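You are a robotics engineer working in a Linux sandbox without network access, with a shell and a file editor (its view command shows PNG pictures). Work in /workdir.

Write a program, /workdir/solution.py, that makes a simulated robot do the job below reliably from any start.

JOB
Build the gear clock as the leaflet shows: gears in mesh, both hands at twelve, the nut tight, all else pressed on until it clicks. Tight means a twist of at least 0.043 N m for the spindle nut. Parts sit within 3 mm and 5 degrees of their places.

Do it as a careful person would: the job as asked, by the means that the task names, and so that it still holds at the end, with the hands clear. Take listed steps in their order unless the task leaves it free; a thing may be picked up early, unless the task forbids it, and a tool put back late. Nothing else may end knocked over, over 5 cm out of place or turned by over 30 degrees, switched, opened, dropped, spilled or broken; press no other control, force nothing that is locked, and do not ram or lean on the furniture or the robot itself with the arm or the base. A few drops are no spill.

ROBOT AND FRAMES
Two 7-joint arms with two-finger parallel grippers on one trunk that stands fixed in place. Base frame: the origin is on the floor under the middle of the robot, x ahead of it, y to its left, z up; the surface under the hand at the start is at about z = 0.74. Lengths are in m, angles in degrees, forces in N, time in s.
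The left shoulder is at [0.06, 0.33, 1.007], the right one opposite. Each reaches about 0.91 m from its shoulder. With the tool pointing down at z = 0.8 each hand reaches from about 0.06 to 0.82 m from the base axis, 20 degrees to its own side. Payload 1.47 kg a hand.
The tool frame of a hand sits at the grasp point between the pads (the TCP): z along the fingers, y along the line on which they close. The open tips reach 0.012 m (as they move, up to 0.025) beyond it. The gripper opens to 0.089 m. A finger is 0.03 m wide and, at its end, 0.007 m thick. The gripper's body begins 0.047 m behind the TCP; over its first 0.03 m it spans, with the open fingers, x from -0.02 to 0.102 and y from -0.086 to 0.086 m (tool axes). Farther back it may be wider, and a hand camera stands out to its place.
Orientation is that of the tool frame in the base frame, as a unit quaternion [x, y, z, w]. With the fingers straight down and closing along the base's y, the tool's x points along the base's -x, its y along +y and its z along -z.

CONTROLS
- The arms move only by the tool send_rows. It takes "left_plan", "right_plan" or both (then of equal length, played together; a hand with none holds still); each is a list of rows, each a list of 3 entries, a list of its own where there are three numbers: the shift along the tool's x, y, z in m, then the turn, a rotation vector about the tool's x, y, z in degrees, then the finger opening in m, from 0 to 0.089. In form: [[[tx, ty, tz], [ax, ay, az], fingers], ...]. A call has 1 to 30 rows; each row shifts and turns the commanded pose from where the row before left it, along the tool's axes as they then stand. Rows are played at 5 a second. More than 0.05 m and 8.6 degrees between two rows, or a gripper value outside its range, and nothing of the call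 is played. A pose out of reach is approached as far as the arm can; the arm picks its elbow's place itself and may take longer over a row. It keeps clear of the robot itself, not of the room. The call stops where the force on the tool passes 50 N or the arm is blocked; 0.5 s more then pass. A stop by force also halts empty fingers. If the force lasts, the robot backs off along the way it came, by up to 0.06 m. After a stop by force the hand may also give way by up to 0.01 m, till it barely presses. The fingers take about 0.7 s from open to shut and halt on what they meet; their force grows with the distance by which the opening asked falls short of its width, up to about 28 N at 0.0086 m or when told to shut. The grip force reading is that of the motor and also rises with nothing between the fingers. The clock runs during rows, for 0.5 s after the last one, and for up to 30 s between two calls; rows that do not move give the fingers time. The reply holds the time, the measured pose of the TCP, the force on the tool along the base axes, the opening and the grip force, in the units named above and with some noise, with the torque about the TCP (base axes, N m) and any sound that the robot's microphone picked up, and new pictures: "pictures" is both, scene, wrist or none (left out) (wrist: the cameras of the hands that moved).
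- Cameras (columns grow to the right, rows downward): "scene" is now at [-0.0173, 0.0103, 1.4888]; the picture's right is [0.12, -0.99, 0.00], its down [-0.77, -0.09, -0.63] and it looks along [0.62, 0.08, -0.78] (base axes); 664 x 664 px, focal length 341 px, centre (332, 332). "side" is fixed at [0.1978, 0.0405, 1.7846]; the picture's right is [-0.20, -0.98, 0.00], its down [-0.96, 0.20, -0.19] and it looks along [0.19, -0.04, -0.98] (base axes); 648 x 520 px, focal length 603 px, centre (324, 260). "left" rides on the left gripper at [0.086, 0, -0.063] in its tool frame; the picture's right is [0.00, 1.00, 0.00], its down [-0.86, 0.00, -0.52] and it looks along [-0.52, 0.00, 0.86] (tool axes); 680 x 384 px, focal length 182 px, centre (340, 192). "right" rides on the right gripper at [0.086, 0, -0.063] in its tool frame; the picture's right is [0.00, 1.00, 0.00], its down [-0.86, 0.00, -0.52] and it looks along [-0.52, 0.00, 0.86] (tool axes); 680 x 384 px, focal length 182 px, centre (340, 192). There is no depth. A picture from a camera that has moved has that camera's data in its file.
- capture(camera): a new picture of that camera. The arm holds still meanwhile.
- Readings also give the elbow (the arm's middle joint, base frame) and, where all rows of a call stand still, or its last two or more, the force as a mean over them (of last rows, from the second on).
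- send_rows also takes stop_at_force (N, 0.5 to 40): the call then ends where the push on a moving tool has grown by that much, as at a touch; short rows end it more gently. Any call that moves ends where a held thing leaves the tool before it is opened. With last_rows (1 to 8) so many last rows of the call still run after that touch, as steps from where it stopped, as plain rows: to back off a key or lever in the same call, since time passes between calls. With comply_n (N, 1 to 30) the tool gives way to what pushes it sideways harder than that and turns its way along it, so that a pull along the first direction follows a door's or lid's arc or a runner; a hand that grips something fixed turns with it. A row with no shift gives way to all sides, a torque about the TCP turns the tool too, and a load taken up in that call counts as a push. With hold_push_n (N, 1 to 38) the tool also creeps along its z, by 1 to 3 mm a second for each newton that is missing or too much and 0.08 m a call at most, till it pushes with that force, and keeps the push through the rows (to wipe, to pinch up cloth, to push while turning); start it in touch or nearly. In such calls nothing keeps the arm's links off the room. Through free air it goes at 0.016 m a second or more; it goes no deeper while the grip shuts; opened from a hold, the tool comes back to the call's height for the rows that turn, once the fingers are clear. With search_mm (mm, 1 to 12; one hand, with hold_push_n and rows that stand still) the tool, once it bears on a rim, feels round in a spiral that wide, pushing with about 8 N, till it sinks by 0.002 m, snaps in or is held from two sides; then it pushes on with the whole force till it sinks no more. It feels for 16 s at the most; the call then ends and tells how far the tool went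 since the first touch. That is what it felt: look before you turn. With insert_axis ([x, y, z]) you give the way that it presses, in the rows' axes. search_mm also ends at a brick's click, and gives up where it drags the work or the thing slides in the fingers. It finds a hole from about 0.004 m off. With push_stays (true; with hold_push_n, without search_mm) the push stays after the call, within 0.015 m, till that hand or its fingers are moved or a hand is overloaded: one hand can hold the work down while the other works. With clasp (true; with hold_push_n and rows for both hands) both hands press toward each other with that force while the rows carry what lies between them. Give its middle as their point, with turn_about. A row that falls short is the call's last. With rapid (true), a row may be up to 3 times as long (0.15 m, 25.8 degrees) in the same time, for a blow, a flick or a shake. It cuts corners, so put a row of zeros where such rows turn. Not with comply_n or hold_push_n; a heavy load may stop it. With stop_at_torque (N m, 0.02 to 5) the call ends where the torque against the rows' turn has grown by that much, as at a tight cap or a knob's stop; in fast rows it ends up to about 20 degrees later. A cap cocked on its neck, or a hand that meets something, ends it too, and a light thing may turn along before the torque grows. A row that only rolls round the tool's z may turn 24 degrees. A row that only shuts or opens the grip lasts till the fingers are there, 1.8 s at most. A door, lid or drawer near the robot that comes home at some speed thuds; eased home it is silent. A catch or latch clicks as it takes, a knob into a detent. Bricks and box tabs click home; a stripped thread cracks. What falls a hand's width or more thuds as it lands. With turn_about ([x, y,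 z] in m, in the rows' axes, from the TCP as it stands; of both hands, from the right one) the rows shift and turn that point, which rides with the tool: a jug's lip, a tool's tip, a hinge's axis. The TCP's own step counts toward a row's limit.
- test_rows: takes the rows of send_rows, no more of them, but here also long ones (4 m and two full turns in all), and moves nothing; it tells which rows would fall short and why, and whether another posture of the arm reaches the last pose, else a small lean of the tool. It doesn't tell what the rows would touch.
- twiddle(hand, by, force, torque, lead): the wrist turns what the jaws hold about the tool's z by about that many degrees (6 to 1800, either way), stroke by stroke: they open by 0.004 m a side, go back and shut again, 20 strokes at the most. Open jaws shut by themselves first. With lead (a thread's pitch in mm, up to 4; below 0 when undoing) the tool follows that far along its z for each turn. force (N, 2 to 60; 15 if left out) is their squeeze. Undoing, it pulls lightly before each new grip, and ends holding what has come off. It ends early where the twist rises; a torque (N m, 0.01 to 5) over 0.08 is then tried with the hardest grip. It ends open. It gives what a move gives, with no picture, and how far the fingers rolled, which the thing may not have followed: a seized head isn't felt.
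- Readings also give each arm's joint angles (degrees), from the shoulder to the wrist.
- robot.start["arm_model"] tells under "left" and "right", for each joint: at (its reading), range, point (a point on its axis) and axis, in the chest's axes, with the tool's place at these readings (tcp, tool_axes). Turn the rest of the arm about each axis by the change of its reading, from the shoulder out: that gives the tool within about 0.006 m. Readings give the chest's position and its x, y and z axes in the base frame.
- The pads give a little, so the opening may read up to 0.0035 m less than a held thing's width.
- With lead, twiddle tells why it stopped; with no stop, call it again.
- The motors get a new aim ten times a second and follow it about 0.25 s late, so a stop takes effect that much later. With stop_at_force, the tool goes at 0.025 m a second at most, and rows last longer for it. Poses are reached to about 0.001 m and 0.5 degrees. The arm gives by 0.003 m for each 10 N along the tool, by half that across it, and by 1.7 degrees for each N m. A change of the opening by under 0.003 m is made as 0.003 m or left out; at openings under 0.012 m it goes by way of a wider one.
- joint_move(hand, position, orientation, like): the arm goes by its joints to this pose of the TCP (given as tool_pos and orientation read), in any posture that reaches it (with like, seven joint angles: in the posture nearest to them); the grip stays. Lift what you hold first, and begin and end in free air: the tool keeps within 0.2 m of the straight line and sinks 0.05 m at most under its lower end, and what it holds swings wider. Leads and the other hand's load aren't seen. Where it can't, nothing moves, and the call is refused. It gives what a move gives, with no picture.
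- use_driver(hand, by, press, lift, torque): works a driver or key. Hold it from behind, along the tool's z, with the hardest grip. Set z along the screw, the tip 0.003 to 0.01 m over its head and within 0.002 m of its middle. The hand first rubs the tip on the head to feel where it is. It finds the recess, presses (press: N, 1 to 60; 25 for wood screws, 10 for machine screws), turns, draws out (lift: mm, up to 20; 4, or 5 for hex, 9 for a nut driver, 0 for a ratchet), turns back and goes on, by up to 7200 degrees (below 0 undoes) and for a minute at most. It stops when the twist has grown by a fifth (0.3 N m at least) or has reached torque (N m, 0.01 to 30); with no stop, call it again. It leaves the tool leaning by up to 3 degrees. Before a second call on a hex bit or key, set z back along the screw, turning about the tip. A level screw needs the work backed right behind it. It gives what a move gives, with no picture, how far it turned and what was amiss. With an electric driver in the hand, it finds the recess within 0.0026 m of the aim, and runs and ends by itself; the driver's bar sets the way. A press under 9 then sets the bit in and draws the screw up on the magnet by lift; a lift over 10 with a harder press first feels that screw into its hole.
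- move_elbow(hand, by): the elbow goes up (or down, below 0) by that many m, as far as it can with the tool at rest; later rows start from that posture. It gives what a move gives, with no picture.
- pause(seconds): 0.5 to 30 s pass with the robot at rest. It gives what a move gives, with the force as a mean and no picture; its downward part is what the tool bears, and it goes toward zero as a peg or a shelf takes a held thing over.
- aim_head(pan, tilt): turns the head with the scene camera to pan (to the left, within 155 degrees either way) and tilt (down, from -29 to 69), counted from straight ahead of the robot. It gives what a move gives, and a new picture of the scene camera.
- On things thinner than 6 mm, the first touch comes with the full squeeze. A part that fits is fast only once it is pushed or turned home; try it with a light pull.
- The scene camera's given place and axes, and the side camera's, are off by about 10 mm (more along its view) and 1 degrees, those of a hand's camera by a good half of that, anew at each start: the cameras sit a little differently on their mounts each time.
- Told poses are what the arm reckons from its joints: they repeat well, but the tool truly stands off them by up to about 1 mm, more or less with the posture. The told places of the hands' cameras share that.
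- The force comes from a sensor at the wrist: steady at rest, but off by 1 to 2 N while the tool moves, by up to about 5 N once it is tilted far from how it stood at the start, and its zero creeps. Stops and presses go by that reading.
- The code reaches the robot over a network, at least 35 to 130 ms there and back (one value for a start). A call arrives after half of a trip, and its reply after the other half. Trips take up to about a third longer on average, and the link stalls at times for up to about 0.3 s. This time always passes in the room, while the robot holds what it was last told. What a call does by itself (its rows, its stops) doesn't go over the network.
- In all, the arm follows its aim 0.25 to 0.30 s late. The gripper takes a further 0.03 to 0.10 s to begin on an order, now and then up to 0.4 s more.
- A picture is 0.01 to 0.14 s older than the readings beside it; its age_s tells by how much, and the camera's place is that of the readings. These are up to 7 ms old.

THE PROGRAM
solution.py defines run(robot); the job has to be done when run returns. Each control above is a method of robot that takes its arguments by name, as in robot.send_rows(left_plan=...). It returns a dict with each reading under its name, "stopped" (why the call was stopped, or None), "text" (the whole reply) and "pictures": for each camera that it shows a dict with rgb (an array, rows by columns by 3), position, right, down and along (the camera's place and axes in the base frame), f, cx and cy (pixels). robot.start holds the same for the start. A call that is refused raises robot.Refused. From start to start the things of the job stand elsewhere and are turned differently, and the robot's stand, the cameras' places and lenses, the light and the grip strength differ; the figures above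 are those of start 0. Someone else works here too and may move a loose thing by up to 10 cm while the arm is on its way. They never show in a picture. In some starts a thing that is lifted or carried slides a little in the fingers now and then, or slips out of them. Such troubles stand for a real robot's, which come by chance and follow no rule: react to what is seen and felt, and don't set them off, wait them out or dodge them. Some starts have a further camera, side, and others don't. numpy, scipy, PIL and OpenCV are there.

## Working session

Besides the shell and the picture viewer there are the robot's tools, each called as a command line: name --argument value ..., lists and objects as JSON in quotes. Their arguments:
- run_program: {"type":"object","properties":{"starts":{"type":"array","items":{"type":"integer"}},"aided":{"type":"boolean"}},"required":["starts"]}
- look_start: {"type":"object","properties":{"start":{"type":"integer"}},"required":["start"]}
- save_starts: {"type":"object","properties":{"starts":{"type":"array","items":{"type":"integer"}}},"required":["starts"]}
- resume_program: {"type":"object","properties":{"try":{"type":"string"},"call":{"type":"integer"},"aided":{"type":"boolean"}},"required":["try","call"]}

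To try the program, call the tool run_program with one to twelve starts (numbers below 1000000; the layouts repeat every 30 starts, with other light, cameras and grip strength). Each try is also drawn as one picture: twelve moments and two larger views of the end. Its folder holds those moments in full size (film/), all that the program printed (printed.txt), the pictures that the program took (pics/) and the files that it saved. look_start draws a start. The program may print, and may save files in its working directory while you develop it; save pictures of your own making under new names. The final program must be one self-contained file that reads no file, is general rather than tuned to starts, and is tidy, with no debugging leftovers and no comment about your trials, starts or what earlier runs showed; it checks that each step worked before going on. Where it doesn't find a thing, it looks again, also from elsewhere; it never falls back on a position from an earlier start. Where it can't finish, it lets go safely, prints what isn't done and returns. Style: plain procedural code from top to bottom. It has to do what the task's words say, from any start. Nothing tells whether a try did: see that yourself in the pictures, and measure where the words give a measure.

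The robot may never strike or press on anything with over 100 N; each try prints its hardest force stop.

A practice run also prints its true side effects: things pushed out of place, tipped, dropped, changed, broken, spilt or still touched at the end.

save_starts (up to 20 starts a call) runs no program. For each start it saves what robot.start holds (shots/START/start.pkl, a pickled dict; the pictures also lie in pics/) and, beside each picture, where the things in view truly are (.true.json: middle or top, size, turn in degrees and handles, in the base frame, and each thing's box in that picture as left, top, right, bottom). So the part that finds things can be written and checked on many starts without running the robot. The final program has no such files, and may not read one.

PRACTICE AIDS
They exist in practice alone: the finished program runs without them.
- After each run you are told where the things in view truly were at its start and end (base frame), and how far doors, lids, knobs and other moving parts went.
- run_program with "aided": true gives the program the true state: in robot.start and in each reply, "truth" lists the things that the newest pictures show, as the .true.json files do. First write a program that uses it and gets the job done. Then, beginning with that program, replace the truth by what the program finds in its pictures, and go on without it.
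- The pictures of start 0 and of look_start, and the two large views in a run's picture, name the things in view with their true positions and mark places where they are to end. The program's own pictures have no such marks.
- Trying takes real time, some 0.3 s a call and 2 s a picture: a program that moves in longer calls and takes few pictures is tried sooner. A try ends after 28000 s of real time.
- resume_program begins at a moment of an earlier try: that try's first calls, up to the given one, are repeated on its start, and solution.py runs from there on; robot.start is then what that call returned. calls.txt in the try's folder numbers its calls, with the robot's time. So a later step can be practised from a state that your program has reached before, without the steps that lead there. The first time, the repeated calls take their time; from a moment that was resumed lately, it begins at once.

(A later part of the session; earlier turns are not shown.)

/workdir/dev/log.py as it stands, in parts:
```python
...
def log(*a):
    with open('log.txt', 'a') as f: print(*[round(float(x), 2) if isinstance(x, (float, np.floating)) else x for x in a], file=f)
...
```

```bash
cd /workdir; cat > dev/brief.sh <<'EOF'
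#!/bin/bash
sed -n '/=====/,$p' /workdir/runs/$1/log.txt | grep -v "^spot\|\[pic\|^  at\|  plaque\|spotted\|^ *File\|rejected" | sed -e 's/stopped in row.*asked.*/(stop)/' | cut -c1-150
EOF
chmod +x dev/brief.sh; dev/brief.sh 014_start32;  grep "touch\|RESULT" runs/014_start32/log.txt runs/013_start31/log.txt -h| python3 -c "
import sys,re
for l in sys.stdin: print(re.sub(r'(\.\d\d)\d+',r'\1',l),end='')"
```

```text
===== brass gear call 43
  survey (0, 270) left
  felt 4.05 yaw 22.12
  grip 16.0 [  0.16   0.78 -31.25 -22.34] [419.36 227.78 745.45  -0.33]
  held [-0.8   0.61 -0.  ] 0.1 score 0.54 off [-0.26  0.9 ] -0.0
  sunk -0.8 foot 21.1 xy err [-0.46 -0.5 ] shift [0. 0.]
  sunk -0.1 foot 20.4 xy err [-0.06  0.4 ] shift [0.8  0.01]
  sunk 18.2 foot 2.1 xy err [-0.86  0.2 ] shift [-0.8  -0.01]
  seen 0.42 [ 0.25 -0.13  2.  ] lacks 0.0
  press 3 foot 2.24 gap 9.1 False
===== silver gear call 81
  survey (0, 270) left
  felt 0.14 yaw 28.47
  grip 0.0 [  0.29   0.37 -31.14 -41.33] [420.08 310.16 739.36 -12.95]
GRASP failed
  survey (0, 270) left
  felt 4.14 yaw 74.7
  grip 16.0 [  0.05   0.05 -31.24 -89.22] [428.46 256.36 745.36 -14.49]
  held [-0.88  1.03 -0.  ] 0.6 score 0.38 off [0.66 1.38] -1.27
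  sunk 18.41 foot 1.89 xy err [-0.12  0.19] shift [0. 0.]
  seen 0.38 [-0.43 -0.36  3.5 ] lacks 0.46
  press 3 foot 2.47 gap 9.7 False
===== copper gear call 116
  survey (0, 270) left
  felt 4.27 yaw 43.29
  grip 15.6 [ -0.13   0.34 -31.47 -35.09] [498.47 309.27 745.13   7.98]
  held [ 0.47  0.25 -0.  ] -0.17 score 0.42 off [0.68 0.71] -0.44
  sunk 18.23 foot 2.07 xy err [-0.42 -0.59] shift [0. 0.]
  seen 0.34 [ 0.12 -0.49  2.  ] lacks -0.56
  press 3 foot 2.29 gap 9.1 False
===== black gear call 147
  survey (0, 270) left
  felt 4.09 yaw 27.93
  grip 16.0 [ -0.76  -0.1  -31.59 -11.68] [500.77 227.66 745.21  16.09]
  held [-0.04  0.26 -0.  ] -0.25 score 0.34 off [0.41 0.9 ] 0.3
  sunk 18.6 foot 1.7 xy err [-0.09 -0.  ] shift [0. 0.]
  seen 0.3 [-0.56 -0.    2.  ] lacks -0.15
  seen 0.31 [0.27 0.07 0.5 ] lacks -0.78
  press 3 foot 2.15 gap 10.1 False
===== cap call 178
  survey (0, 270) left
  felt 0.25 yaw 30.25
  grip 12.7 [  0.62   0.35 -27.35 -30.49] [492.36 377.32 745.35   0.  ]
  held [-0.06  1.1  -0.  ] 0.0 score 0.53 off [-0.86  1.65] -0.0
  sunk -1.29 foot 21.59 xy err [ 0.64 -0.75] shift [0. 0.]
  held [ 1.41 -0.25 -0.  ] 0.0 score 0.62 off [ 1.65 -0.83] -0.0
  sunk 5.07 foot 15.23 xy err [ 0.65 -0.03] shift [0. 0.]
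   !! snap None
  press 3 foot 16.45 gap 0.0 True
===== cap call 215
  survey (0, 270) left
  felt 0.19 yaw 41.69
  grip 12.7 [  0.01   0.13 -27.39 -42.05] [538.62 377.7  745.21   0.  ]
  held [-0.73  1.03 -0.  ] 0.0 score 0.56 off [-1.53  1.52] -0.0
  sunk 3.26 foot 17.04 xy err [-0.23  0.42] shift [0. 0.]
  press 3 foot 16.49 gap 0.0 False
   !! snap (stop)
  press 12 foot 15.39 gap 0.0 True
===== cap call 244
  survey (0, 270) left
  felt 0.63 yaw 55.03
  grip 12.7 [ -0.99   0.71 -27.53 -55.03] [446.75 377.69 745.07   0.  ]
  held [-0.73  0.27 -0.  ] 0.0 score 0.25 off [-1.37  0.49] -0.0
PUT DOWN [446.75 377.69 745.07   0.  ]
  survey (0, 270) left
  felt 0.32 yaw 37.04
  grip 12.7 [ -0.63   0.49 -27.32 -36.83] [447.   377.81 745.28   0.  ]
  held [-0.63  0.51 -0.  ] 0.0 score 0.32 off [-0.84  0.13] -0.0
  sunk 3.28 foot 17.02 xy err [-0.24  0.03] shift [0. 0.]
  press 3 foot 16.56 gap 0.0 False
   !! snap (stop)
  press 12 foot 15.26 gap 0.0 True
===== cap call 288
  survey (0, 270) left
  felt 0.39 yaw 44.98
  grip 12.7 [  0.05  -0.03 -27.59 -45.03] [400.85 377.81 745.11   0.  ]
  held [ 5.35 -0.49  0.  ] 0.0 score 0.19 off [ 5.65 -0.17] -0.0
PUT DOWN [400.85 377.81 745.11   0.  ]
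  survey (0, 270) left
  felt 0.25 yaw 38.94
  grip 12.7 [  0.07   0.44 -27.45 -38.68] [401.88 377.69 745.35   0.  ]
  held [ 4.32 -0.7  -0.  ] 0.0 score 0.21 off [ 5.57 -0.7 ] -0.0
PUT DOWN [401.88 377.69 745.35   0.  ]
  survey (0, 270) left
  felt 0.47 yaw 56.9
  grip 12.7 [ -0.44   0.35 -27.57 -56.82] [401.77 377.42 745.23   0.  ]
  held [ 0.38  0.5  -0.  ] 0.0 score 0.26 off [1.06 0.6 ] -0.0
  sunk 3.51 foot 16.79 xy err [ 0.16 -0.1 ] shift [0. 0.]
   !! snap None
  press 3 foot 16.54 gap 0.0 True
===== pearl call 358
  survey (0, 270) left
  survey (0, -270) right
  felt 0.87 yaw -19.26
  grip 12.0 [ -0.59   0.41 -28.07  19.34] [ 402.28 -246.32  745.03    0.  ]
  held [-0.24  0.71 -0.  ] 0.0 score 0.38 off [0.29 1.05] 0.0
  sunk -0.19 foot 7.99 xy err [0.19 0.15] shift [0. 0.]
  sunk -0.99 foot 8.79 xy err [ 1.29 -0.45] shift [ 0.8  -0.02]
  sunk 3.71 foot 4.09 xy err [-0.51  0.55] shift [-0.8   0.02]
  press 3 foot 5.44 gap 0.0 False
  press 12 foot 5.24 gap 0.0 False
  press 20 foot 5.24 gap 0.0 False
  press 28 foot 4.04 gap 0.0 False
  press 36 foot 4.04 gap 0.0 False
touch True [417.4 -34.5 782.5] 757.4
RESULT right [483.27, 8.51, 757.40, 260.03, 1.90, -3.51, 4.02, -0.24, 0.48, -0.52, 0.02, -0.08, 5.28]
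touch True [438.3 121.3 782.3] 757.2
RESULT left [483.33, 8.50, 757.20, 260.01, 0.59, -1.62, 10.02, 0.12, -0.06, 0.22, 0.01, -0.07, 5.39]
touch True [ 397.6 -108.9  781.9] 756.8
RESULT right [477.47, -18.31, 756.80, 16.87, -5.10, -4.28, 0.43, 0.42, 0.30, 0.38, 0.08, -0.20, 5.16]
touch True [359.7  15.9 782.3] 757.2
RESULT left [477.48, -18.89, 757.20, 17.07, 0.07, 0.72, 0.55, -0.42, 0.04, 0.15, 0.07, -0.19, 5.04]
```

```bash
cd /workdir && grep -B3 -A1 "snap" runs/00[6-9]*/log.txt | grep -i "snap\|=====" | cut -c1-100,200-330 | head -20; sed -n '/===== pearl/,$p' runs/006_start0/log.txt | sed -n 12,26p | cut -c1-130; tail -22 runs/014_start32/calls.txt | tr '\n' ';'; grep -B3 "score 0.19\|score 0.21\|score 0.25 \|score 0.26\|score 0.38 off .0.29" runs/014_start32/log.txt | grep pic
```

```text
runs/006_start0/log.txt:lower 15 [373.9  52.9 800.3] e [0. 0. 0.] [ 0.1 -0.1 -0.2] t 107.8 F [0.3, 0 as was asked; the commanded pose now li {'heard': 'snap'}
runs/006_start0/log.txt:lower 15 [337.4  70.9 801.2] e [0. 0. 0.] [ 0.1 -0.1 -0.2] t 135.5 F [0.2, 0ch as was asked; the commanded pose now li {'heard': 'snap'}
runs/006_start0/log.txt:lower 15 [344.7 108.6 800.8] e [0. 0. 0.] [-0.1 -0.3 -0.1] t 163.9 F [0.6, -ch as was asked; the commanded pose now li {'heard': 'snap'}
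runs/006_start0/log.txt:lower 15 [380.5 118.  799.7] e [0. 0. 0.] [ 0.1  0.  -0.1] t 191.6 F [-0.8, much as was asked; the commanded pose now li {'heard': 'snap'}
runs/006_start0/log.txt:lower 15 [471.2  28.7 789.5] e [0. 0. 0.] [-0.1  0.   0.2] t 244.5 F [0.2, 0ch as was asked; the commanded pose now l {'heard': 'snap'}
runs/006_start0/log.txt:lower 25 [414.4  22.2 785.6] e [ 0.4  0.1 10.6] [ 0.4 -0.3 -0. ] t 335.2 F [
runs/007_start0/log.txt:twiddle [479.   75.6 812.3] e [ 1.4 -0.5 -0.6] [ -0.3   0.1 -73.3] t 493.4 F snap', 'fingers rolled': 73.0, 'strokes': 2}
runs/008_start0/log.txt:lower 20 [477.5  76.7 796.8] e [0. 0. 0.] [-0.1  0.4 -0.1] t 288.0 F [-0.9, ch as was asked; the commanded pose now  {'heard': 'snap'}
runs/008_start0/log.txt:lower 16 [477.9  78.5 806.7] e [0. 0. 0.] [ 0.3  0.3 -0. ] t 326.5 F [0.0, 0h as was asked; the commanded pose now  {'heard': 'snap'}
lower 15 [433.   80.8 791. ] e [0. 0. 0.] [0.1 0.1 0.2] t 218.1 F [0.1, 0.3, 0.6] M 0.01 gap 0.0 22.9 stopped in row 8 (right hand
     bottom at 4.2
lower 25 [433.4  81.1 790.8] e [ 0.4  0.3 11.8] [ 0.3 -0.1  0.2] t 221.1 F [-5.8, -6.4, 21.7] M 0.01 gap 0.0 23.1  
     bottom at 4.0
open [433.6  81.6 790.3] e [ 0.6  0.8 11.3] [0.  0.1 0.2] t 222.9 F [0.1, 0.1, 0.0] M 0.0 gap 19.9 0.1  
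===== pearl
at [ 360.1 -187.6  772.1] e [-0.4 -0.1 -1. ] [ 0.1 -0.   0.1] t 228.8 F [0.1, 0.3, 0.1] M 0.01 gap 24.1 0.0  
grip [ 360.1 -187.6  772.1] e [-0.4 -0.1 -1. ] [ 0.1 -0.   0.1] t 230.1 F [0.1, -0.1, 0.1] M 0.0 gap 11.5 28.2  
lift [ 359.7 -188.4  822.2] e [-0.8 -0.9 -0.9] [0.1 0.1 0.1] t 231.3 F [0.0, 0.1, -0.1] M 0.0 gap 11.5 27.2  
hover [471.4  29.2 799.2] e [-0.8 -0.4 -0.1] [0.1 0.1 0.2] t 234.6 F [0.0, 0.3, 0.1] M 0.01 gap 11.5 28.0  
pearl plaque [419.37  85.56 759.19 174.  ] 210 held shift [ 0.04  0.75 -0.  ] yaw 0.0 0.0 0.62 corr [ 0.32 -0.61]
  align err [-0.68  0.39]
  align err [ 0.52 -0.71]
  align err [-0.68  0.19]
lower 3 [471.4  29.1 792.9] e [0. 0. 0.] [0.  0.1 0.2] t 240.7 F [0.0, 0.1, 0.1] M 0.01 gap 11.5 27.8 stopped in row 6 (right hand
377 580.0 s send_rows;378 581.1 s send_rows;379 582.2 s send_rows;380 583.9 s send_rows;381 584.9 s send_rows;382 585.9 s send_rows;383 587.0 s send_rows;384 588.0 s send_rows;385 589.0 s send_rows;386 591.8 s send_rows;387 593.1 s send_rows;388 594.3 s send_rows;389 595.3 s send_rows;390 595.4 s capture;391 598.1 s send_rows;392 600.2 s send_rows;393 603.0 s send_rows;394 606.8 s send_rows;395 610.8 s send_rows;396 612.0 s send_rows;397 613.3 s send_rows;398 616.9 s send_rows;  [pic 258 left]
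  [pic 302 left]
  [pic 322 left]
  [pic 342 left]
  [pic 375 right]
```

```bash
cd /workdir && ls && wc -l src/*.py && cat src/10_head.py src/15_parts.py src/20_pictures.py
```

```text
build.py
dev
pics
runs
shots
solution.py
src
start0
  116 src/10_head.py
   64 src/15_parts.py
  136 src/20_pictures.py
   62 src/30_plaque.py
  104 src/40_find.py
  135 src/50_motion.py
  123 src/60_ready.py
  163 src/70_fetch.py
  272 src/80_fit.py
 1175 total
"""Builds the gear clock. Lengths are in mm and angles in degrees; a pose is x, y, z and the turn about the vertical."""
from types import SimpleNamespace

import cv2
import numpy as np
from scipy.optimize import least_squares
from scipy.spatial.transform import Rotation

UP = np.array([0.0, 0.0, 1.0])
DOWN = np.diag([-1.0, 1.0, -1.0])
STILL = np.zeros(3)
TIP = 25.1  # how far the nearly shut fingertips stand beyond the TCP
TRAVEL = 75  # height of the TCP over the plaque at which a held part clears everything
REACH = 690  # horizontal distance from its shoulder up to which a hand works well


# Geometry

def spin(degrees):
    """Rotation matrices about the vertical."""
    c, s = np.cos(np.radians(degrees)), np.sin(np.radians(degrees))
    o = np.zeros_like(c)
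    return np.stack([c, -s, o, s, c, o, o, o, o + 1], -1).reshape(np.shape(c) + (3, 3))


def turned(rotvec):
    return Rotation.from_rotvec(rotvec, degrees=True).as_matrix()


def turn_of(matrix):
    return Rotation.from_matrix(matrix).as_rotvec(degrees=True)


def unit(v):
    return v / (np.linalg.norm(v, axis=-1, keepdims=True) + 1e-12)


def bearing(v):
    return np.degrees(np.arctan2(v[1], v[0]))


def wrapped(angle, period=360):
    return (angle + period / 2) % period - period / 2


def apart(a, b):
    """The horizontal distance between points."""
    return np.linalg.norm(np.asarray(a)[..., :2] - np.asarray(b)[..., :2], axis=-1)


def with_height(point, height):
    return np.r_[point[:2], height]


def placed(points, pose):
    """Points of a thing in the base frame."""
    return points @ np.swapaxes(spin(pose[..., 3]), -1, -2) + pose[..., None, :3]


def on_plaque(plaque, spot, height=0.0):
    return plaque[:3] + spin(plaque[3]) @ [spot[0], spot[1], height]


# Outlines of the things

def wall(points, normals, profile):
    """Outline of an upright wall: per point its outward normal and a rib of (inset, height) steps."""
    profile = np.array(list(profile) + [profile[-1]] * (6 - len(profile)), float)
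    out = np.c_[unit(np.array(normals, float)), np.zeros(len(points))]
    foot = np.c_[points, np.zeros(len(points))]
    ribs = foot[:, None] - out[:, None] * profile[:, :1] + UP * profile[:, 1:]
    return np.concatenate([out[:, None], ribs], 1)


def ring(radius, profile, count, centre=(0, 0)):
    out = spin(np.arange(count) * 360 / count)[:, :2, 0]
    return wall(np.add(centre, radius * out), out, profile)


def edge(start, end, profile, count):
    """A straight wall whose outside lies to the right of the way from start to end."""
    way = np.subtract(end, start)
    points = start + way * (np.arange(count)[:, None] + 0.5) / count
    return wall(points, [[way[1], -way[0]]] * count, profile)


def mirrored(corners, profile, counts):
    """Walls along a chain of corners and along its mirror image in the x axis."""
    walls = []
    for (ax, ay), (bx, by), count in zip(corners, corners[1:], counts):
        walls += [edge((bx, by), (ax, ay), profile, count), edge((ax, -ay), (bx, -by), profile, count)]
    return np.concatenate(walls)


def dome(height, depth, radius):
    angles = np.radians([0, 20, 40, 60, 80])
    return [(0, 0)] + list(zip(radius * (1 - np.cos(angles)), height - depth + depth * np.sin(angles)))


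def gear_outline(teeth):
    pitch = 1.5 * teeth
    tooth = mirrored([(pitch - 3, 1.9), (pitch - 0.5, 1.9), (pitch + 2.5, 0.65)], [(0, 0), (0, 3.5)], [1, 2])
    tip = edge((pitch + 2.5, -0.6), (pitch + 2.5, 0.6), [(0, 0), (0, 3.5)], 1)
    rim = [np.concatenate([tooth, tip]) @ spin(360 * k / teeth).T for k in range(teeth)]
    return np.concatenate(rim + [ring(7.7, [(0, 12.7)], 24), ring(3.1, [(0, 12.7)], 16)])


FLAT = [(0, 0)]
WARM = np.array([1, -0.5, -0.5])
DIAL = (-58, 4)
AXLES = [(42, 38), (80.6, 23.95), (77.3, -14), (42.95, -26.55)]
PLAQUE = np.concatenate(
    [ring(59.35, [(0, 0), (0, 2.3)], 120, DIAL)] + [ring(8, [(0, 0), (0, 1.1)], 24, axle) for axle in AXLES]
    + [edge((-108, 80.45), (108, 80.45), FLAT, 70), edge((108, -80.45), (-108, -80.45), FLAT, 70),
       edge((120.55, 68), (120.55, -68), FLAT, 44), edge((-120.55, -68), (-120.55, 68), FLAT, 44)])
BARE_SPOTS = [(54, -58), (55, 64), (-103, -64), (-103, 68)]


def make_part(fit, outline, least, tone, period, width, height, radius, tips, ledge=0.0):
    """least: likeness that it must reach in a picture; period: turn after which it looks the same;
    width: finger gap on it; tips: fingertips over its foot in a grip; ledge: height of what lies under them."""
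    return SimpleNamespace(fit=fit, outline=outline, least=least, tone=np.array(tone), period=period, width=width,
                           height=height, radius=radius, tips=tips, ledge=ledge)


def gear(teeth, tone):
    return make_part("mesh", gear_outline(teeth), 0.24, tone, 360 / teeth, 15.7, 13, 1.5 * teeth + 2.5, 6, 4)


def knob(fit, radius, profile, width, tone):
    return make_part(fit, ring(radius, profile, 48), 0.33, tone, 0, width, profile[-1][1], radius, 2.5)


def clock_hand(radius, bore, blade, counts):
    hub = np.concatenate([ring(radius, [(0, 0), (0, 8.8)], 40), ring(bore, [(0, 8.8)], 16)])
    outline = np.concatenate([hub, mirrored(blade, [(0, 0), (0, 1.2)], counts)])
    return make_part("click", outline, 0.32, (-0.05, 0.2, -1.8), 360, 2 * radius, 9, radius, 2.8)


def rose(tone):
    body = ring(13.1, [(0, 0), (0, 8.5), (-1.2, 11), (-1.2, 13)], 60)
    outline = np.concatenate([body, ring(1.2, [(0, 18.3)], 8), ring(5, [(0, 19.5)], 12)])
    return make_part("click", outline, 0.2, tone, 0, 29, 21, 14.5, 6.5)


# Tones are logarithms of red to green, blue to green and green, relative to the dial's colour.
PARTS = {
    "brass gear": gear(16, (0.15, -0.45, -0.35)),
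    "silver gear": gear(11, (-0.06, 0.16, -0.25)),
    "copper gear": gear(14, (0.46, -0.25, -0.88)),
    "black gear": gear(10, (-0.05, 0.17, -1.2)),
    "cap": knob("click", 6.4, dome(12.1, 4.3, 6.4), 12.9, (0.66, 0.16, -1.15)),
    "pearl": knob("click", 6.05, dome(13.3, 4.4, 6.05), 11.7, (0.03, 0.08, -0.3)),
    "hour hand": clock_hand(8.45, 4.3, [(9, 1.25), (16, 1.25), (20, 5), (29, 0)], [4, 4, 7]),
    "minute hand": clock_hand(6.95, 3.25, [(8, 1.25), (26, 1.25), (30, 3), (39, 0)], [10, 3, 6]),
    "nut": knob("screw", 6.9, [(0, 0), (0, 10), (2, 10.8)], 13.7, (0.2, -0.45, -0.55)),
    "cream rose": rose((0.06, -0.02, -0.58)),
    "pink rose": rose((0.39, 0.15, -0.95)),
    "brown rose": rose((0.38, -0.14, -1.45)),
    "teal rose": rose((-0.47, 0.11, -0.88)),
}
TRAY_DEPTH, TABLE_DEPTH, DIAL_HEIGHT = 11.8, 17.8, 2.3


def make_step(name, spot, pin, home):
    """spot: place on the plaque; pin: height of the pin there; home: height of the part's foot when it is home."""
    return SimpleNamespace(name=name, part=PARTS[name], spot=np.array(spot), pin=pin, home=home,
                           mate=None, yaw=None, done=False)


def leaflet_steps():
    steps = [make_step(name + " gear", axle, 20.3, 1.5)
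             for name, axle in zip(("brass", "silver", "copper", "black"), AXLES)]
    for before, step in zip(steps, steps[1:]):
        step.mate = before
    steps += [make_step("cap", axle, 20.3, 15.5) for axle in AXLES]
    steps += [make_step("pearl", DIAL + 47 * spin(angle)[:2, 0], 7.8, 2.3) for angle in (90, 0, -90, 180)]
    steps += [make_step(name, DIAL, 30, home) for name, home in (("hour hand", 4), ("minute hand", 13.1), ("nut", 22.2))]
    roses = ("cream", (-1, 64)), ("pink", (102, 56.3)), ("brown", (102, -55.8)), ("teal", (6, -61))
    return steps + [make_step(name + " rose", spot, 5.5, 0) for name, spot in roses]


# Pictures

def make_view(picture, mount=np.zeros(6)):
    u, _, v = np.linalg.svd(np.array([picture["right"], picture["down"], picture["along"]]).T)
    rgb = cv2.GaussianBlur(picture["rgb"].astype(np.float32), (0, 0), 0.5)
    view = dict(told_eye=1000 * np.array(picture["position"]), told_axes=u @ v, f=picture["f"],
                centre=np.array([picture["cx"], picture["cy"]]) - 0.5, rgb=rgb, edges=edge_field(rgb),
                shown=np.pad(np.ones(np.subtract(rgb.shape[:2], 8), np.float32), 4))
    return mounted(view, mount)


def mounted(view, mount):
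    """The view with its camera shifted and turned on its mount."""
    axes = view["told_axes"]
    return dict(view, eye=view["told_eye"] + axes @ mount[:3], axes=axes @ turned(mount[3:]))


def project(view, points):
    local = (points - view["eye"]) @ view["axes"]
    return local[..., :2] / np.maximum(local[..., 2:], 1e-3) * view["f"] + view["centre"]


def in_picture(view, pixels):
    return sample(view["shown"], pixels) > 0.5


def hide_fingers(view, tool, axes, gap):
    """Marks what the fingers cover as not shown."""
    tip = np.interp(gap, [30, 40, 60, 89], [TIP, 24, 20.9, 11.7]) + 1
    for side in (-1, 1):
        for thickness, end in ((9, tip), (16, tip - 14)):
            corners = np.array([[x, side * (gap / 2 + y), z]
                                for x in (-16, 16) for y in (-0.3, thickness) for z in (end, -45)])
            hull = cv2.convexHull(np.round(8 * project(view, tool + corners @ axes.T)).astype(np.int32))
            cv2.fillConvexPoly(view["shown"], hull, 0, shift=3)
    return view


def sample(image, pixels):
    """Bilinear samples of an image at any array of pixel positions."""
    flat = np.clip(pixels, -9, 9999).astype(np.float32).reshape(-1, 2)
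    padded = np.zeros((-(-len(flat) // 1024) * 1024, 2), np.float32)
    padded[:len(flat)] = flat
    values = cv2.remap(image, padded.reshape(-1, 1024, 2), None, cv2.INTER_LINEAR, borderMode=cv2.BORDER_REPLICATE)
    return values.reshape((-1,) + image.shape[2:])[:len(flat)].reshape(pixels.shape[:-1] + image.shape[2:])


def level_grid(centre, half, step):
    """A square of points at the height of its centre."""
    shifts = step * np.arange(-(half // step), half // step + 1)
    return centre[:3] + np.stack(np.meshgrid(shifts, shifts, [0], indexing="ij"), -1)[:, :, 0]


def drawn(view, outline, poses):
    """Of each rib the point that the camera sees against the background, its pixel and the normal there."""
    out, ribs = outline[:, 0], outline[:, 1:]
    eye = (view["eye"] - poses[..., :3])[..., None, :] @ spin(poses[..., 3])
    sight = eye - ribs[:, 0]
    outward = (ribs * out[:, None]).sum(-1) * sight[..., 2:] - ribs[..., 2] * (out * sight).sum(-1, keepdims=True)
    points = ribs[np.arange(len(ribs)), outward.argmax(-1)]
    pixels = project(view, placed(points, poses))
    along = unit(project(view, placed(points + 0.1 * np.cross(UP, out), poses)) - pixels)
    return points, pixels, along[..., ::-1] * [-1, 1]


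def find_edges(view, pixels, normals, reach, tint=None):
    """Offsets along the normals to the nearest clear edge, and which of them are clear."""
    steps = np.arange(-reach - 1, reach + 1.01, 0.25)
    colours = sample(view["rgb"], pixels[:, None] + steps[:, None] * normals[:, None])
    change = colours[:, :-4] - colours[:, 4:]
    strength = np.linalg.norm(change, axis=-1) if tint is None else change @ tint
    steps = steps[2:-2]
    best = (strength * np.exp(-0.5 * (steps / reach) ** 2))[:, 2:-2].argmax(1) + 2
    peak = strength[np.arange(len(best)), best]
    weight = np.clip(strength - 0.6 * peak[:, None], 0, None) * (abs(steps - steps[best, None]) < 1.3)
    offsets = (weight * steps).sum(1) / (weight.sum(1) + 1e-9)
    return offsets, (peak > 8) & in_picture(view, pixels)


def fit_outline(scene, outline, start, spread, reaches, tint=None, prior=None):
    """Fits parameters so that an outline lies on the edges in the pictures.

    scene(parameters) lists (view, pose) pairs; spread is the width of the prior for each parameter.
    Returns the parameters and, per pair, which outline points lie on an edge.
    """
    values, spread = np.array(start, float), np.array(spread, float)
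    prior = values if prior is None else prior
    for reach in reaches:
        matches = []
        for view, pose in scene(values):
            points, pixels, normals = drawn(view, outline, pose)
            offsets, clear = find_edges(view, pixels, normals, reach, tint)
            matches.append((points, pixels + offsets[:, None] * normals, normals, clear))

        def misses(trial):
            return np.concatenate([((project(view, placed(points, pose)) - found) * normals).sum(1)
                                   for (view, pose), (points, found, normals, _) in zip(scene(trial), matches)])

        clear = np.concatenate([match[3] for match in matches])
        scale = max(0.35, reach / 4)
        miss = misses(values)
        slope = np.stack([(misses(values + step) - miss) / 1e-3 for step in 1e-3 * np.eye(len(values))], 1)
        slope[~clear] = 0
        change = np.zeros(len(values))
        for _ in range(4):
            weight = 0.3 / (scale ** 2 + (miss + slope @ change) ** 2)
            change = -np.linalg.solve(slope.T @ (slope * weight[:, None]) + np.diag(spread ** -2),
                                      slope.T @ (weight * miss) + (values - prior) / spread ** 2)
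        values = values + change
    return values, (clear & (abs(misses(values)) < 0.6)).reshape(len(matches), -1)


def edge_field(rgb):
    """Per pixel, the edge's direction as a doubled angle, with a length that nears 1 for strong edges."""
    gx, gy = cv2.Scharr(rgb, -1, 1, 0) / 23, cv2.Scharr(rgb, -1, 0, 1) / 23
    field = np.stack([(gx * gx - gy * gy).sum(-1), 2 * (gx * gy).sum(-1)], -1)
    strength = np.sqrt(np.linalg.norm(field, axis=-1, keepdims=True))
    return (unit(field) * strength / (strength + 12)).astype(np.float32)


def edge_scores(view, outline, poses, blur=0.3):
    """For each pose, how well the outline lies on edges of its own direction."""
    field = cv2.GaussianBlur(view["edges"], (0, 0), blur)
    _, pixels, normals = drawn(view, outline, poses)
    x, y = normals[..., 0], normals[..., 1]
    found = sample(field, pixels)
    shown = in_picture(view, pixels)
    agreement = (found[..., 0] * (x * x - y * y) + found[..., 1] * 2 * x * y) * shown
    return agreement.sum(-1) / np.maximum(shown.sum(-1), 0.6 * len(outline))


def around(pose, reach, step, turns=(0,)):
    shifts = np.arange(-reach, reach + 1e-6, step)
    return pose + np.array([[x, y, 0, turn] for turn in turns for x in shifts for y in shifts])
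```

```bash
cd /workdir && cat src/30_plaque.py src/40_find.py src/50_motion.py
```

```text
# Seeing the plaque

def spot_plaque(view, centre, half):
    """The rough pose of a teal board with a pale dial near a point, or None."""
    grid = level_grid(centre, half + 160, 4)
    pixels = project(view, grid)
    colours = sample(view["rgb"], pixels)
    seen = in_picture(view, pixels)
    teal = np.log((colours[..., 1:].min(-1) + 15) / (colours[..., 0] + 15))
    warm, cold = np.percentile(teal[seen], [10, 99])
    teal = (np.clip((teal - 0.35 * warm - 0.65 * cold) / (0.15 * (cold - warm)), -1, 1) * seen).astype(np.float32)
    best, pose = 0.9, None
    for yaw in range(0, 360, 4):
        local = level_grid(STILL, 160, 4) @ spin(yaw)
        beyond = (abs(local[..., :2]) - [125, 85]).max(-1)
        dial = apart(local, DIAL) < 59
        board, fringe = (beyond < 0) & ~dial, (beyond > 0) & (beyond < 16)
        pattern = board / board.sum() - dial / dial.sum() / 2 - fringe / fringe.sum() / 2
        scores = cv2.matchTemplate(teal, pattern.astype(np.float32), cv2.TM_CCORR)
        if scores.max() > best:
            row, column = np.unravel_index(scores.argmax(), scores.shape)
            best, pose = scores.max(), np.r_[grid[row + 40, column + 40], yaw]
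    log("spot", best, pose)  #dev
    return pose


def fit_plaque(view, guess, spread, reaches):
    """The plaque's pose from its dial, washers and border, or None if too little of them fits."""
    pose, fitting = fit_outline(lambda trial: [(view, trial)], PLAQUE, guess, spread, reaches, WARM)
    normals = PLAQUE[fitting[0], 0, :2]
    log("  plaque", pose, fitting[0, :120].sum(), fitting[0, 120:216].sum(), fitting[0, 216:].sum(), np.linalg.eigvalsh(normals.T @ normals)[0])  #dev
    return pose if len(normals) >= 100 and np.linalg.eigvalsh(normals.T @ normals)[0] > 25 else None


def see_plaque(view, near, height_spread):
    """Finds the plaque afresh in a picture of a hand's camera."""
    pose = spot_plaque(view, near, 120)
    if pose is None:
        return None
    return fit_plaque(view, pose, [8, 8, height_spread, 4], [10, 8, 6, 4, 3, 2, 1.5, 1.5])


def fit_mount(sightings, height):
    """The plaque's pose and the camera's error on its mount, from (view, pose as seen) pairs."""
    corners = np.array([[x, y, 0] for x in (-90, 0, 90) for y in (-60, 0, 60)])
    prior = np.r_[sightings[0][1][:2], height, sightings[0][1][3], np.zeros(6)]
    spread = np.array([30, 30, 0.01, 5, 6, 6, 6, 0.7, 0.7, 0.7])

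    def scene(trial):
        return [(mounted(view, trial[4:]), trial[:4]) for view, _ in sightings]

    def misses(trial):
        gaps = [(placed(corners, pose) - view["eye"]) @ view["axes"] - (placed(corners, seen) - old["eye"]) @ old["axes"]
                for (view, pose), (old, seen) in zip(scene(trial), sightings)]
        return np.r_[np.ravel(gaps), (trial - prior) / spread]

    rough = least_squares(misses, prior, loss="soft_l1").x
    values, fitting = fit_outline(scene, PLAQUE, rough, spread, [4, 3, 2, 1.5, 1.5, 1.2], WARM, prior)
    log("mount", rough, values, fitting.sum(1))  #dev
    return values[:4], values[4:], fitting.sum(1).min() > 100


# Seeing the parts

def tone_of(colours):
    logs = np.log(colours + 5)
    return np.stack([logs[..., 0] - logs[..., 1], logs[..., 2] - logs[..., 1], logs[..., 1]], -1)


def tone_at(view, points):
    return tone_of(np.median(sample(view["rgb"], project(view, points)), 0))


def tone_gap(a, b):
    return np.linalg.norm((a - b) * [1, 1, 0.22], axis=-1)


def busy(view, points):
    """How strong the edges are at points, from 0 to 1."""
    return np.linalg.norm(sample(view["edges"], project(view, points)), axis=-1)


def circles(radii, height):
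    return np.concatenate([ring(radius, [(0, height)], 16)[:, 1] for radius in radii])


def at_level(view, point, level):
    """Where the line of sight through a point meets a height."""
    return point + (point - view["eye"]) * (level - point[2]) / (point[2] - view["eye"][2])


def fit_part(view, part, guess, reach, swing):
    """A part's pose within a reach and a swing of a guess, and how well its outline fits there."""
    swing = min(swing, part.period / 2)
    poses = around(guess, reach, 1.25, np.linspace(-swing, swing, 1 + 2 * int(np.ceil(swing / 4))))
    pose = poses[edge_scores(view, part.outline, poses, 0.7).argmax()]
    pose, _ = fit_outline(lambda trial: [(view, trial)], part.outline, pose, [2, 2, 0.01, 5], [1.5, 1.2, 1.2])
    return pose, edge_scores(view, part.outline, pose)


def lumps(view, white, part, centre, half):
    """Points at the height of a centre where something of about a part's size and colour stands out."""
    grid = level_grid(centre, half + 36, 2)
    pixels = project(view, grid)
    colours = sample(view["rgb"], pixels)
    tones = tone_of(colours)
    contrast = np.linalg.norm(tones - tone_of(cv2.medianBlur(colours.astype(np.uint8), 41) + 0.0), axis=-1)
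    alike = np.exp(-(tone_gap(tones - white, part.tone) / 0.3) ** 2)
    stuff = alike * np.clip(np.maximum(contrast / 0.3, 2 * busy(view, grid) - 0.6), 0, 1) * in_picture(view, pixels)
    span = apart(level_grid(STILL, 36, 2), STILL)
    core, halo = span < part.radius, (span > part.radius + 3) & (span < part.radius + 9)
    pattern = core / core.sum() - halo / halo.sum()
    scores = cv2.matchTemplate(stuff.astype(np.float32), pattern.astype(np.float32), cv2.TM_CCORR)
    peaks = (scores == cv2.dilate(scores, np.ones((7, 7)))) & (scores > max(0.1, 0.3 * scores.max()))
    return grid[18:-18, 18:-18][peaks][np.argsort(-scores[peaks])[:10]]


def ground_under(view, plaque, point):
    """The height of what lies under a point of a picture: the dial, the plaque or else a tray."""
    local = (at_level(view, point, plaque[2] + 5) - plaque[:3]) @ spin(plaque[3])
    if (abs(local[:2]) < [123, 83]).all():
        return plaque[2] + DIAL_HEIGHT * (apart(local, DIAL) < 59)
    return plaque[2] - TRAY_DEPTH


def likeness(view, white, part, guess, reach):
    """A part's best pose near a guess, and how well shape, colour and a clear surround agree with it."""
    pose, score = fit_part(view, part, guess, reach, 180)
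    tone = tone_at(view, placed(circles(part.width * np.array([0.15, 0.25, 0.35]), 0.7 * part.height), pose))
    surround, _, _ = drawn(view, ring(part.radius + 4, [(0, 0), (0, 0.8 * part.height)], 48), pose)
    crowded = np.mean(busy(view, placed(surround, pose)) > 0.5)
    if "CANDS" in globals(): CANDS.append((part, pose, score, tone - white, crowded))  #dev
    return pose, score - 0.6 * tone_gap(tone - white, part.tone) - 0.8 * max(0, crowded - 0.25)


def spot_parts(view, white, plaque, part, centre, half, fitted):
    """Poses of the loose, upright parts of a kind near a centre. fitted: middles and radii of those on the plaque."""
    found = []
    for point in lumps(view, white, part, np.r_[centre[:2], plaque[2] - TRAY_DEPTH + part.height / 2], half):
        if any(apart(at_level(view, middle, point[2]), point) < radius + 3 for middle, radius in fitted):
            continue
        ground = ground_under(view, plaque, point)
        guess = np.r_[at_level(view, point, ground + part.height / 2)[:2], ground, 0]
        pose, score = likeness(view, white, part, guess, 5)
        rivals = (likeness(view, white, other, pose, 1.25)[1] for other in PARTS.values()
                  if other is not part and tone_gap(other.tone, part.tone) < 0.45 and other.radius > 0.7 * part.radius)
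        if score > part.least and all(rival < score for rival in rivals):
            found.append((score, pose))
            log("   spotted", pose, score)  #dev
        elif score > 0.6 * part.least: log("   rejected", pose, score)  #dev
    return [pose for _, pose in sorted(found, key=lambda pair: -pair[0])]


def free_spot(view, pose, part, allowed):
    """The roomiest allowed point of the surface that a part stands on, or None."""
    grid = level_grid(pose, 200, 2)
    bare = ((busy(view, grid) < 0.4) & in_picture(view, project(view, grid))).astype(np.uint8)
    bare = cv2.erode(bare, np.ones((3, 3)), borderValue=0)
    _, labels = cv2.connectedComponents(bare, connectivity=4)
    beside = labels[(apart(grid, pose) < part.radius + 16) & (labels > 0)]
    if not len(beside):
        return None
    room = 2 * cv2.distanceTransform(bare, cv2.DIST_L2, 5) * (labels == np.bincount(beside).argmax()) * allowed(grid)
    return grid[np.unravel_index(room.argmax(), room.shape)] if room.max() > part.radius + 6 else None


# Moving an arm

def make_arm(robot, name, side):
    arm = SimpleNamespace(robot=robot, name=name, side=side, shoulder=np.array([60, 330 * side]), mount=np.zeros(6),
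                          white=None, held=None, source=None, clicked=False)
    read(arm, robot.start)
    arm.aim, arm.aim_axes, arm.opening = arm.at, arm.axes, min(arm.gap, 89)
    return arm


def read(arm, reply):
    """Takes the arm's readings from a reply."""
    arm.at = 1000 * np.array(reply[arm.name + "_tool_pos"])
    arm.axes = Rotation.from_quat(reply[arm.name + "_orientation"]).as_matrix()
    arm.gap = 1000 * reply[arm.name + "_finger_gap"]
    arm.twist = reply[arm.name + "_moment"][2]
    arm.joints = reply[arm.name + "_joint angles"]
    arm.stopped = reply.get("stopped")
    arm.clicked |= "snap" in str(reply.get("heard"))
    if reply.get("heard") or (arm.stopped and "as much as was asked" not in arm.stopped): log("   !!", reply.get("heard"), arm.stopped)  #dev


def play(arm, rows, **options):
    plan = [[(shift / 1000).tolist(), turn.tolist(), arm.opening / 1000] for shift, turn in rows]
    read(arm, arm.robot.send_rows(**{arm.name + "_plan": plan}, **options))


def facing(yaw):
    """Tool axes with the fingers straight down; at yaw 0 the camera is on the robot's side."""
    return spin(yaw) @ DOWN


def yaw_of(axes):
    return bearing(-axes[:, 0])


def glide(arm, goal, axes=None, step=40, turn_step=8, rest=1, **options):
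    """Moves the tool on a straight line and keeps track of the commanded pose. Tells if it ran to the end."""
    start, start_axes = arm.aim, arm.aim_axes
    way = np.asarray(goal, float) - start
    turn = STILL if axes is None else turn_of(start_axes.T @ axes)
    count = max(1, int(np.ceil(max(np.linalg.norm(way) / step, np.linalg.norm(turn) / turn_step))))
    rows = [((start_axes @ turned(turn * i / count)).T @ way / count, turn / count) for i in range(count)]
    rows += [(STILL, STILL)] * rest
    share = 1
    for first in range(0, len(rows), 30):
        play(arm, rows[first:first + 30], **options)
        if arm.stopped:
            whole, done = np.r_[way, turn], np.r_[arm.at - start, turn_of(start_axes.T @ arm.axes)]
            share = np.clip(done @ whole / (whole @ whole + 1e-9), -1, 1)
            break
    arm.aim, arm.aim_axes = start + share * way, start_axes @ turned(share * turn)
    return not arm.stopped


def go(arm, goal, yaw=None):
    """Moves through free air, by the short way round the robot's side. Tells if the tool got there."""
    axes = arm.aim_axes if yaw is None else facing(yaw)
    if yaw is not None and abs(yaw - yaw_of(arm.aim_axes)) > 170:
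        glide(arm, (arm.aim + goal) / 2, facing((yaw + yaw_of(arm.aim_axes)) / 2), rest=0)
    for _ in range(3):
        glide(arm, goal, axes)
        miss = turn_of(axes.T @ arm.axes)
        if np.linalg.norm(arm.at - goal) < 3 and np.linalg.norm(miss) < 2:
            arm.aim, arm.aim_axes = arm.aim + 0.3 * (arm.at - arm.aim), arm.aim_axes @ turned(0.3 * miss)
            return True
        log("   go short", arm.name, goal, arm.at, miss, arm.joints)  #dev
        play(arm, [(STILL, STILL)] * 3)
        arm.aim, arm.aim_axes = arm.at, arm.axes
    return False


def centre_on(arm, goal):
    """Nudges the tool until it is read to stand over a point."""
    for _ in range(4):
        if apart(goal, arm.at) < 0.35:
            break
        glide(arm, arm.aim + 0.8 * np.r_[(goal - arm.at)[:2], 0])


def set_fingers(arm, opening):
    arm.opening = opening
    play(arm, [(STILL, STILL)] * 2)


def lower(arm, level, force, step=1):
    """Goes straight down to a height, or until the push has grown by a force. Tells if it met something."""
    return not glide(arm, with_height(arm.aim, level), step=step, rest=0, stop_at_force=force)


def look(arm):
    view = make_view(arm.robot.capture(camera=arm.name)["pictures"][arm.name], arm.mount)
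    log("  at", arm.at.tolist() + [yaw_of(arm.axes), arm.gap])  #dev
    return hide_fingers(view, arm.at, arm.axes, arm.gap)


def within_reach(arm, point, reach):
    """The point, drawn toward the shoulder if it lies farther from it than the reach."""
    way = point[:2] - arm.shoulder
    return np.r_[arm.shoulder + unit(way) * min(np.linalg.norm(way), reach), point[2]]


def yaw_choices(arm, point):
    """The yaws that the wrist allows over a point with the camera not beyond it."""
    return arm.side * np.arange(arm.side * bearing(point[:2] - arm.shoulder) + 20, 121)


def easy_yaw(arm, point):
    """A yaw that keeps the camera on the robot's side and the wrist away from its limit."""
    return arm.side * max(0, arm.side * bearing(point[:2] - arm.shoulder) + 40)


def raise_elbow(arm):
    read(arm, arm.robot.move_elbow(hand=arm.name, by=0.15))
    arm.aim, arm.aim_axes = arm.at, arm.axes
    log("elbow", arm.name, arm.at, arm.joints)  #dev


def unwind(arm, place):
    """Draws the arm back to a place, in a posture with the elbow up and room to turn the wrist."""
    yaw = easy_yaw(arm, place)
    if arm.joints[6] < 0:
        go(arm, arm.aim, yaw)
        raise_elbow(arm)
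        go(arm, place, yaw)
    else:
        go(arm, place, -40 * arm.side)
    log("before", arm.at, arm.joints)  #dev
    read(arm, arm.robot.joint_move(hand=arm.name, position=(place / 1000).tolist(),
                                   orientation=Rotation.from_matrix(facing(yaw)).as_quat().tolist(),
                                   like=[bearing(place[:2] - arm.shoulder) * -arm.side, -40, 0, 148, 0, 70, -135]))
    arm.aim, arm.aim_axes = arm.at, arm.axes
    log("unwound", arm.at, arm.joints)  #dev
```

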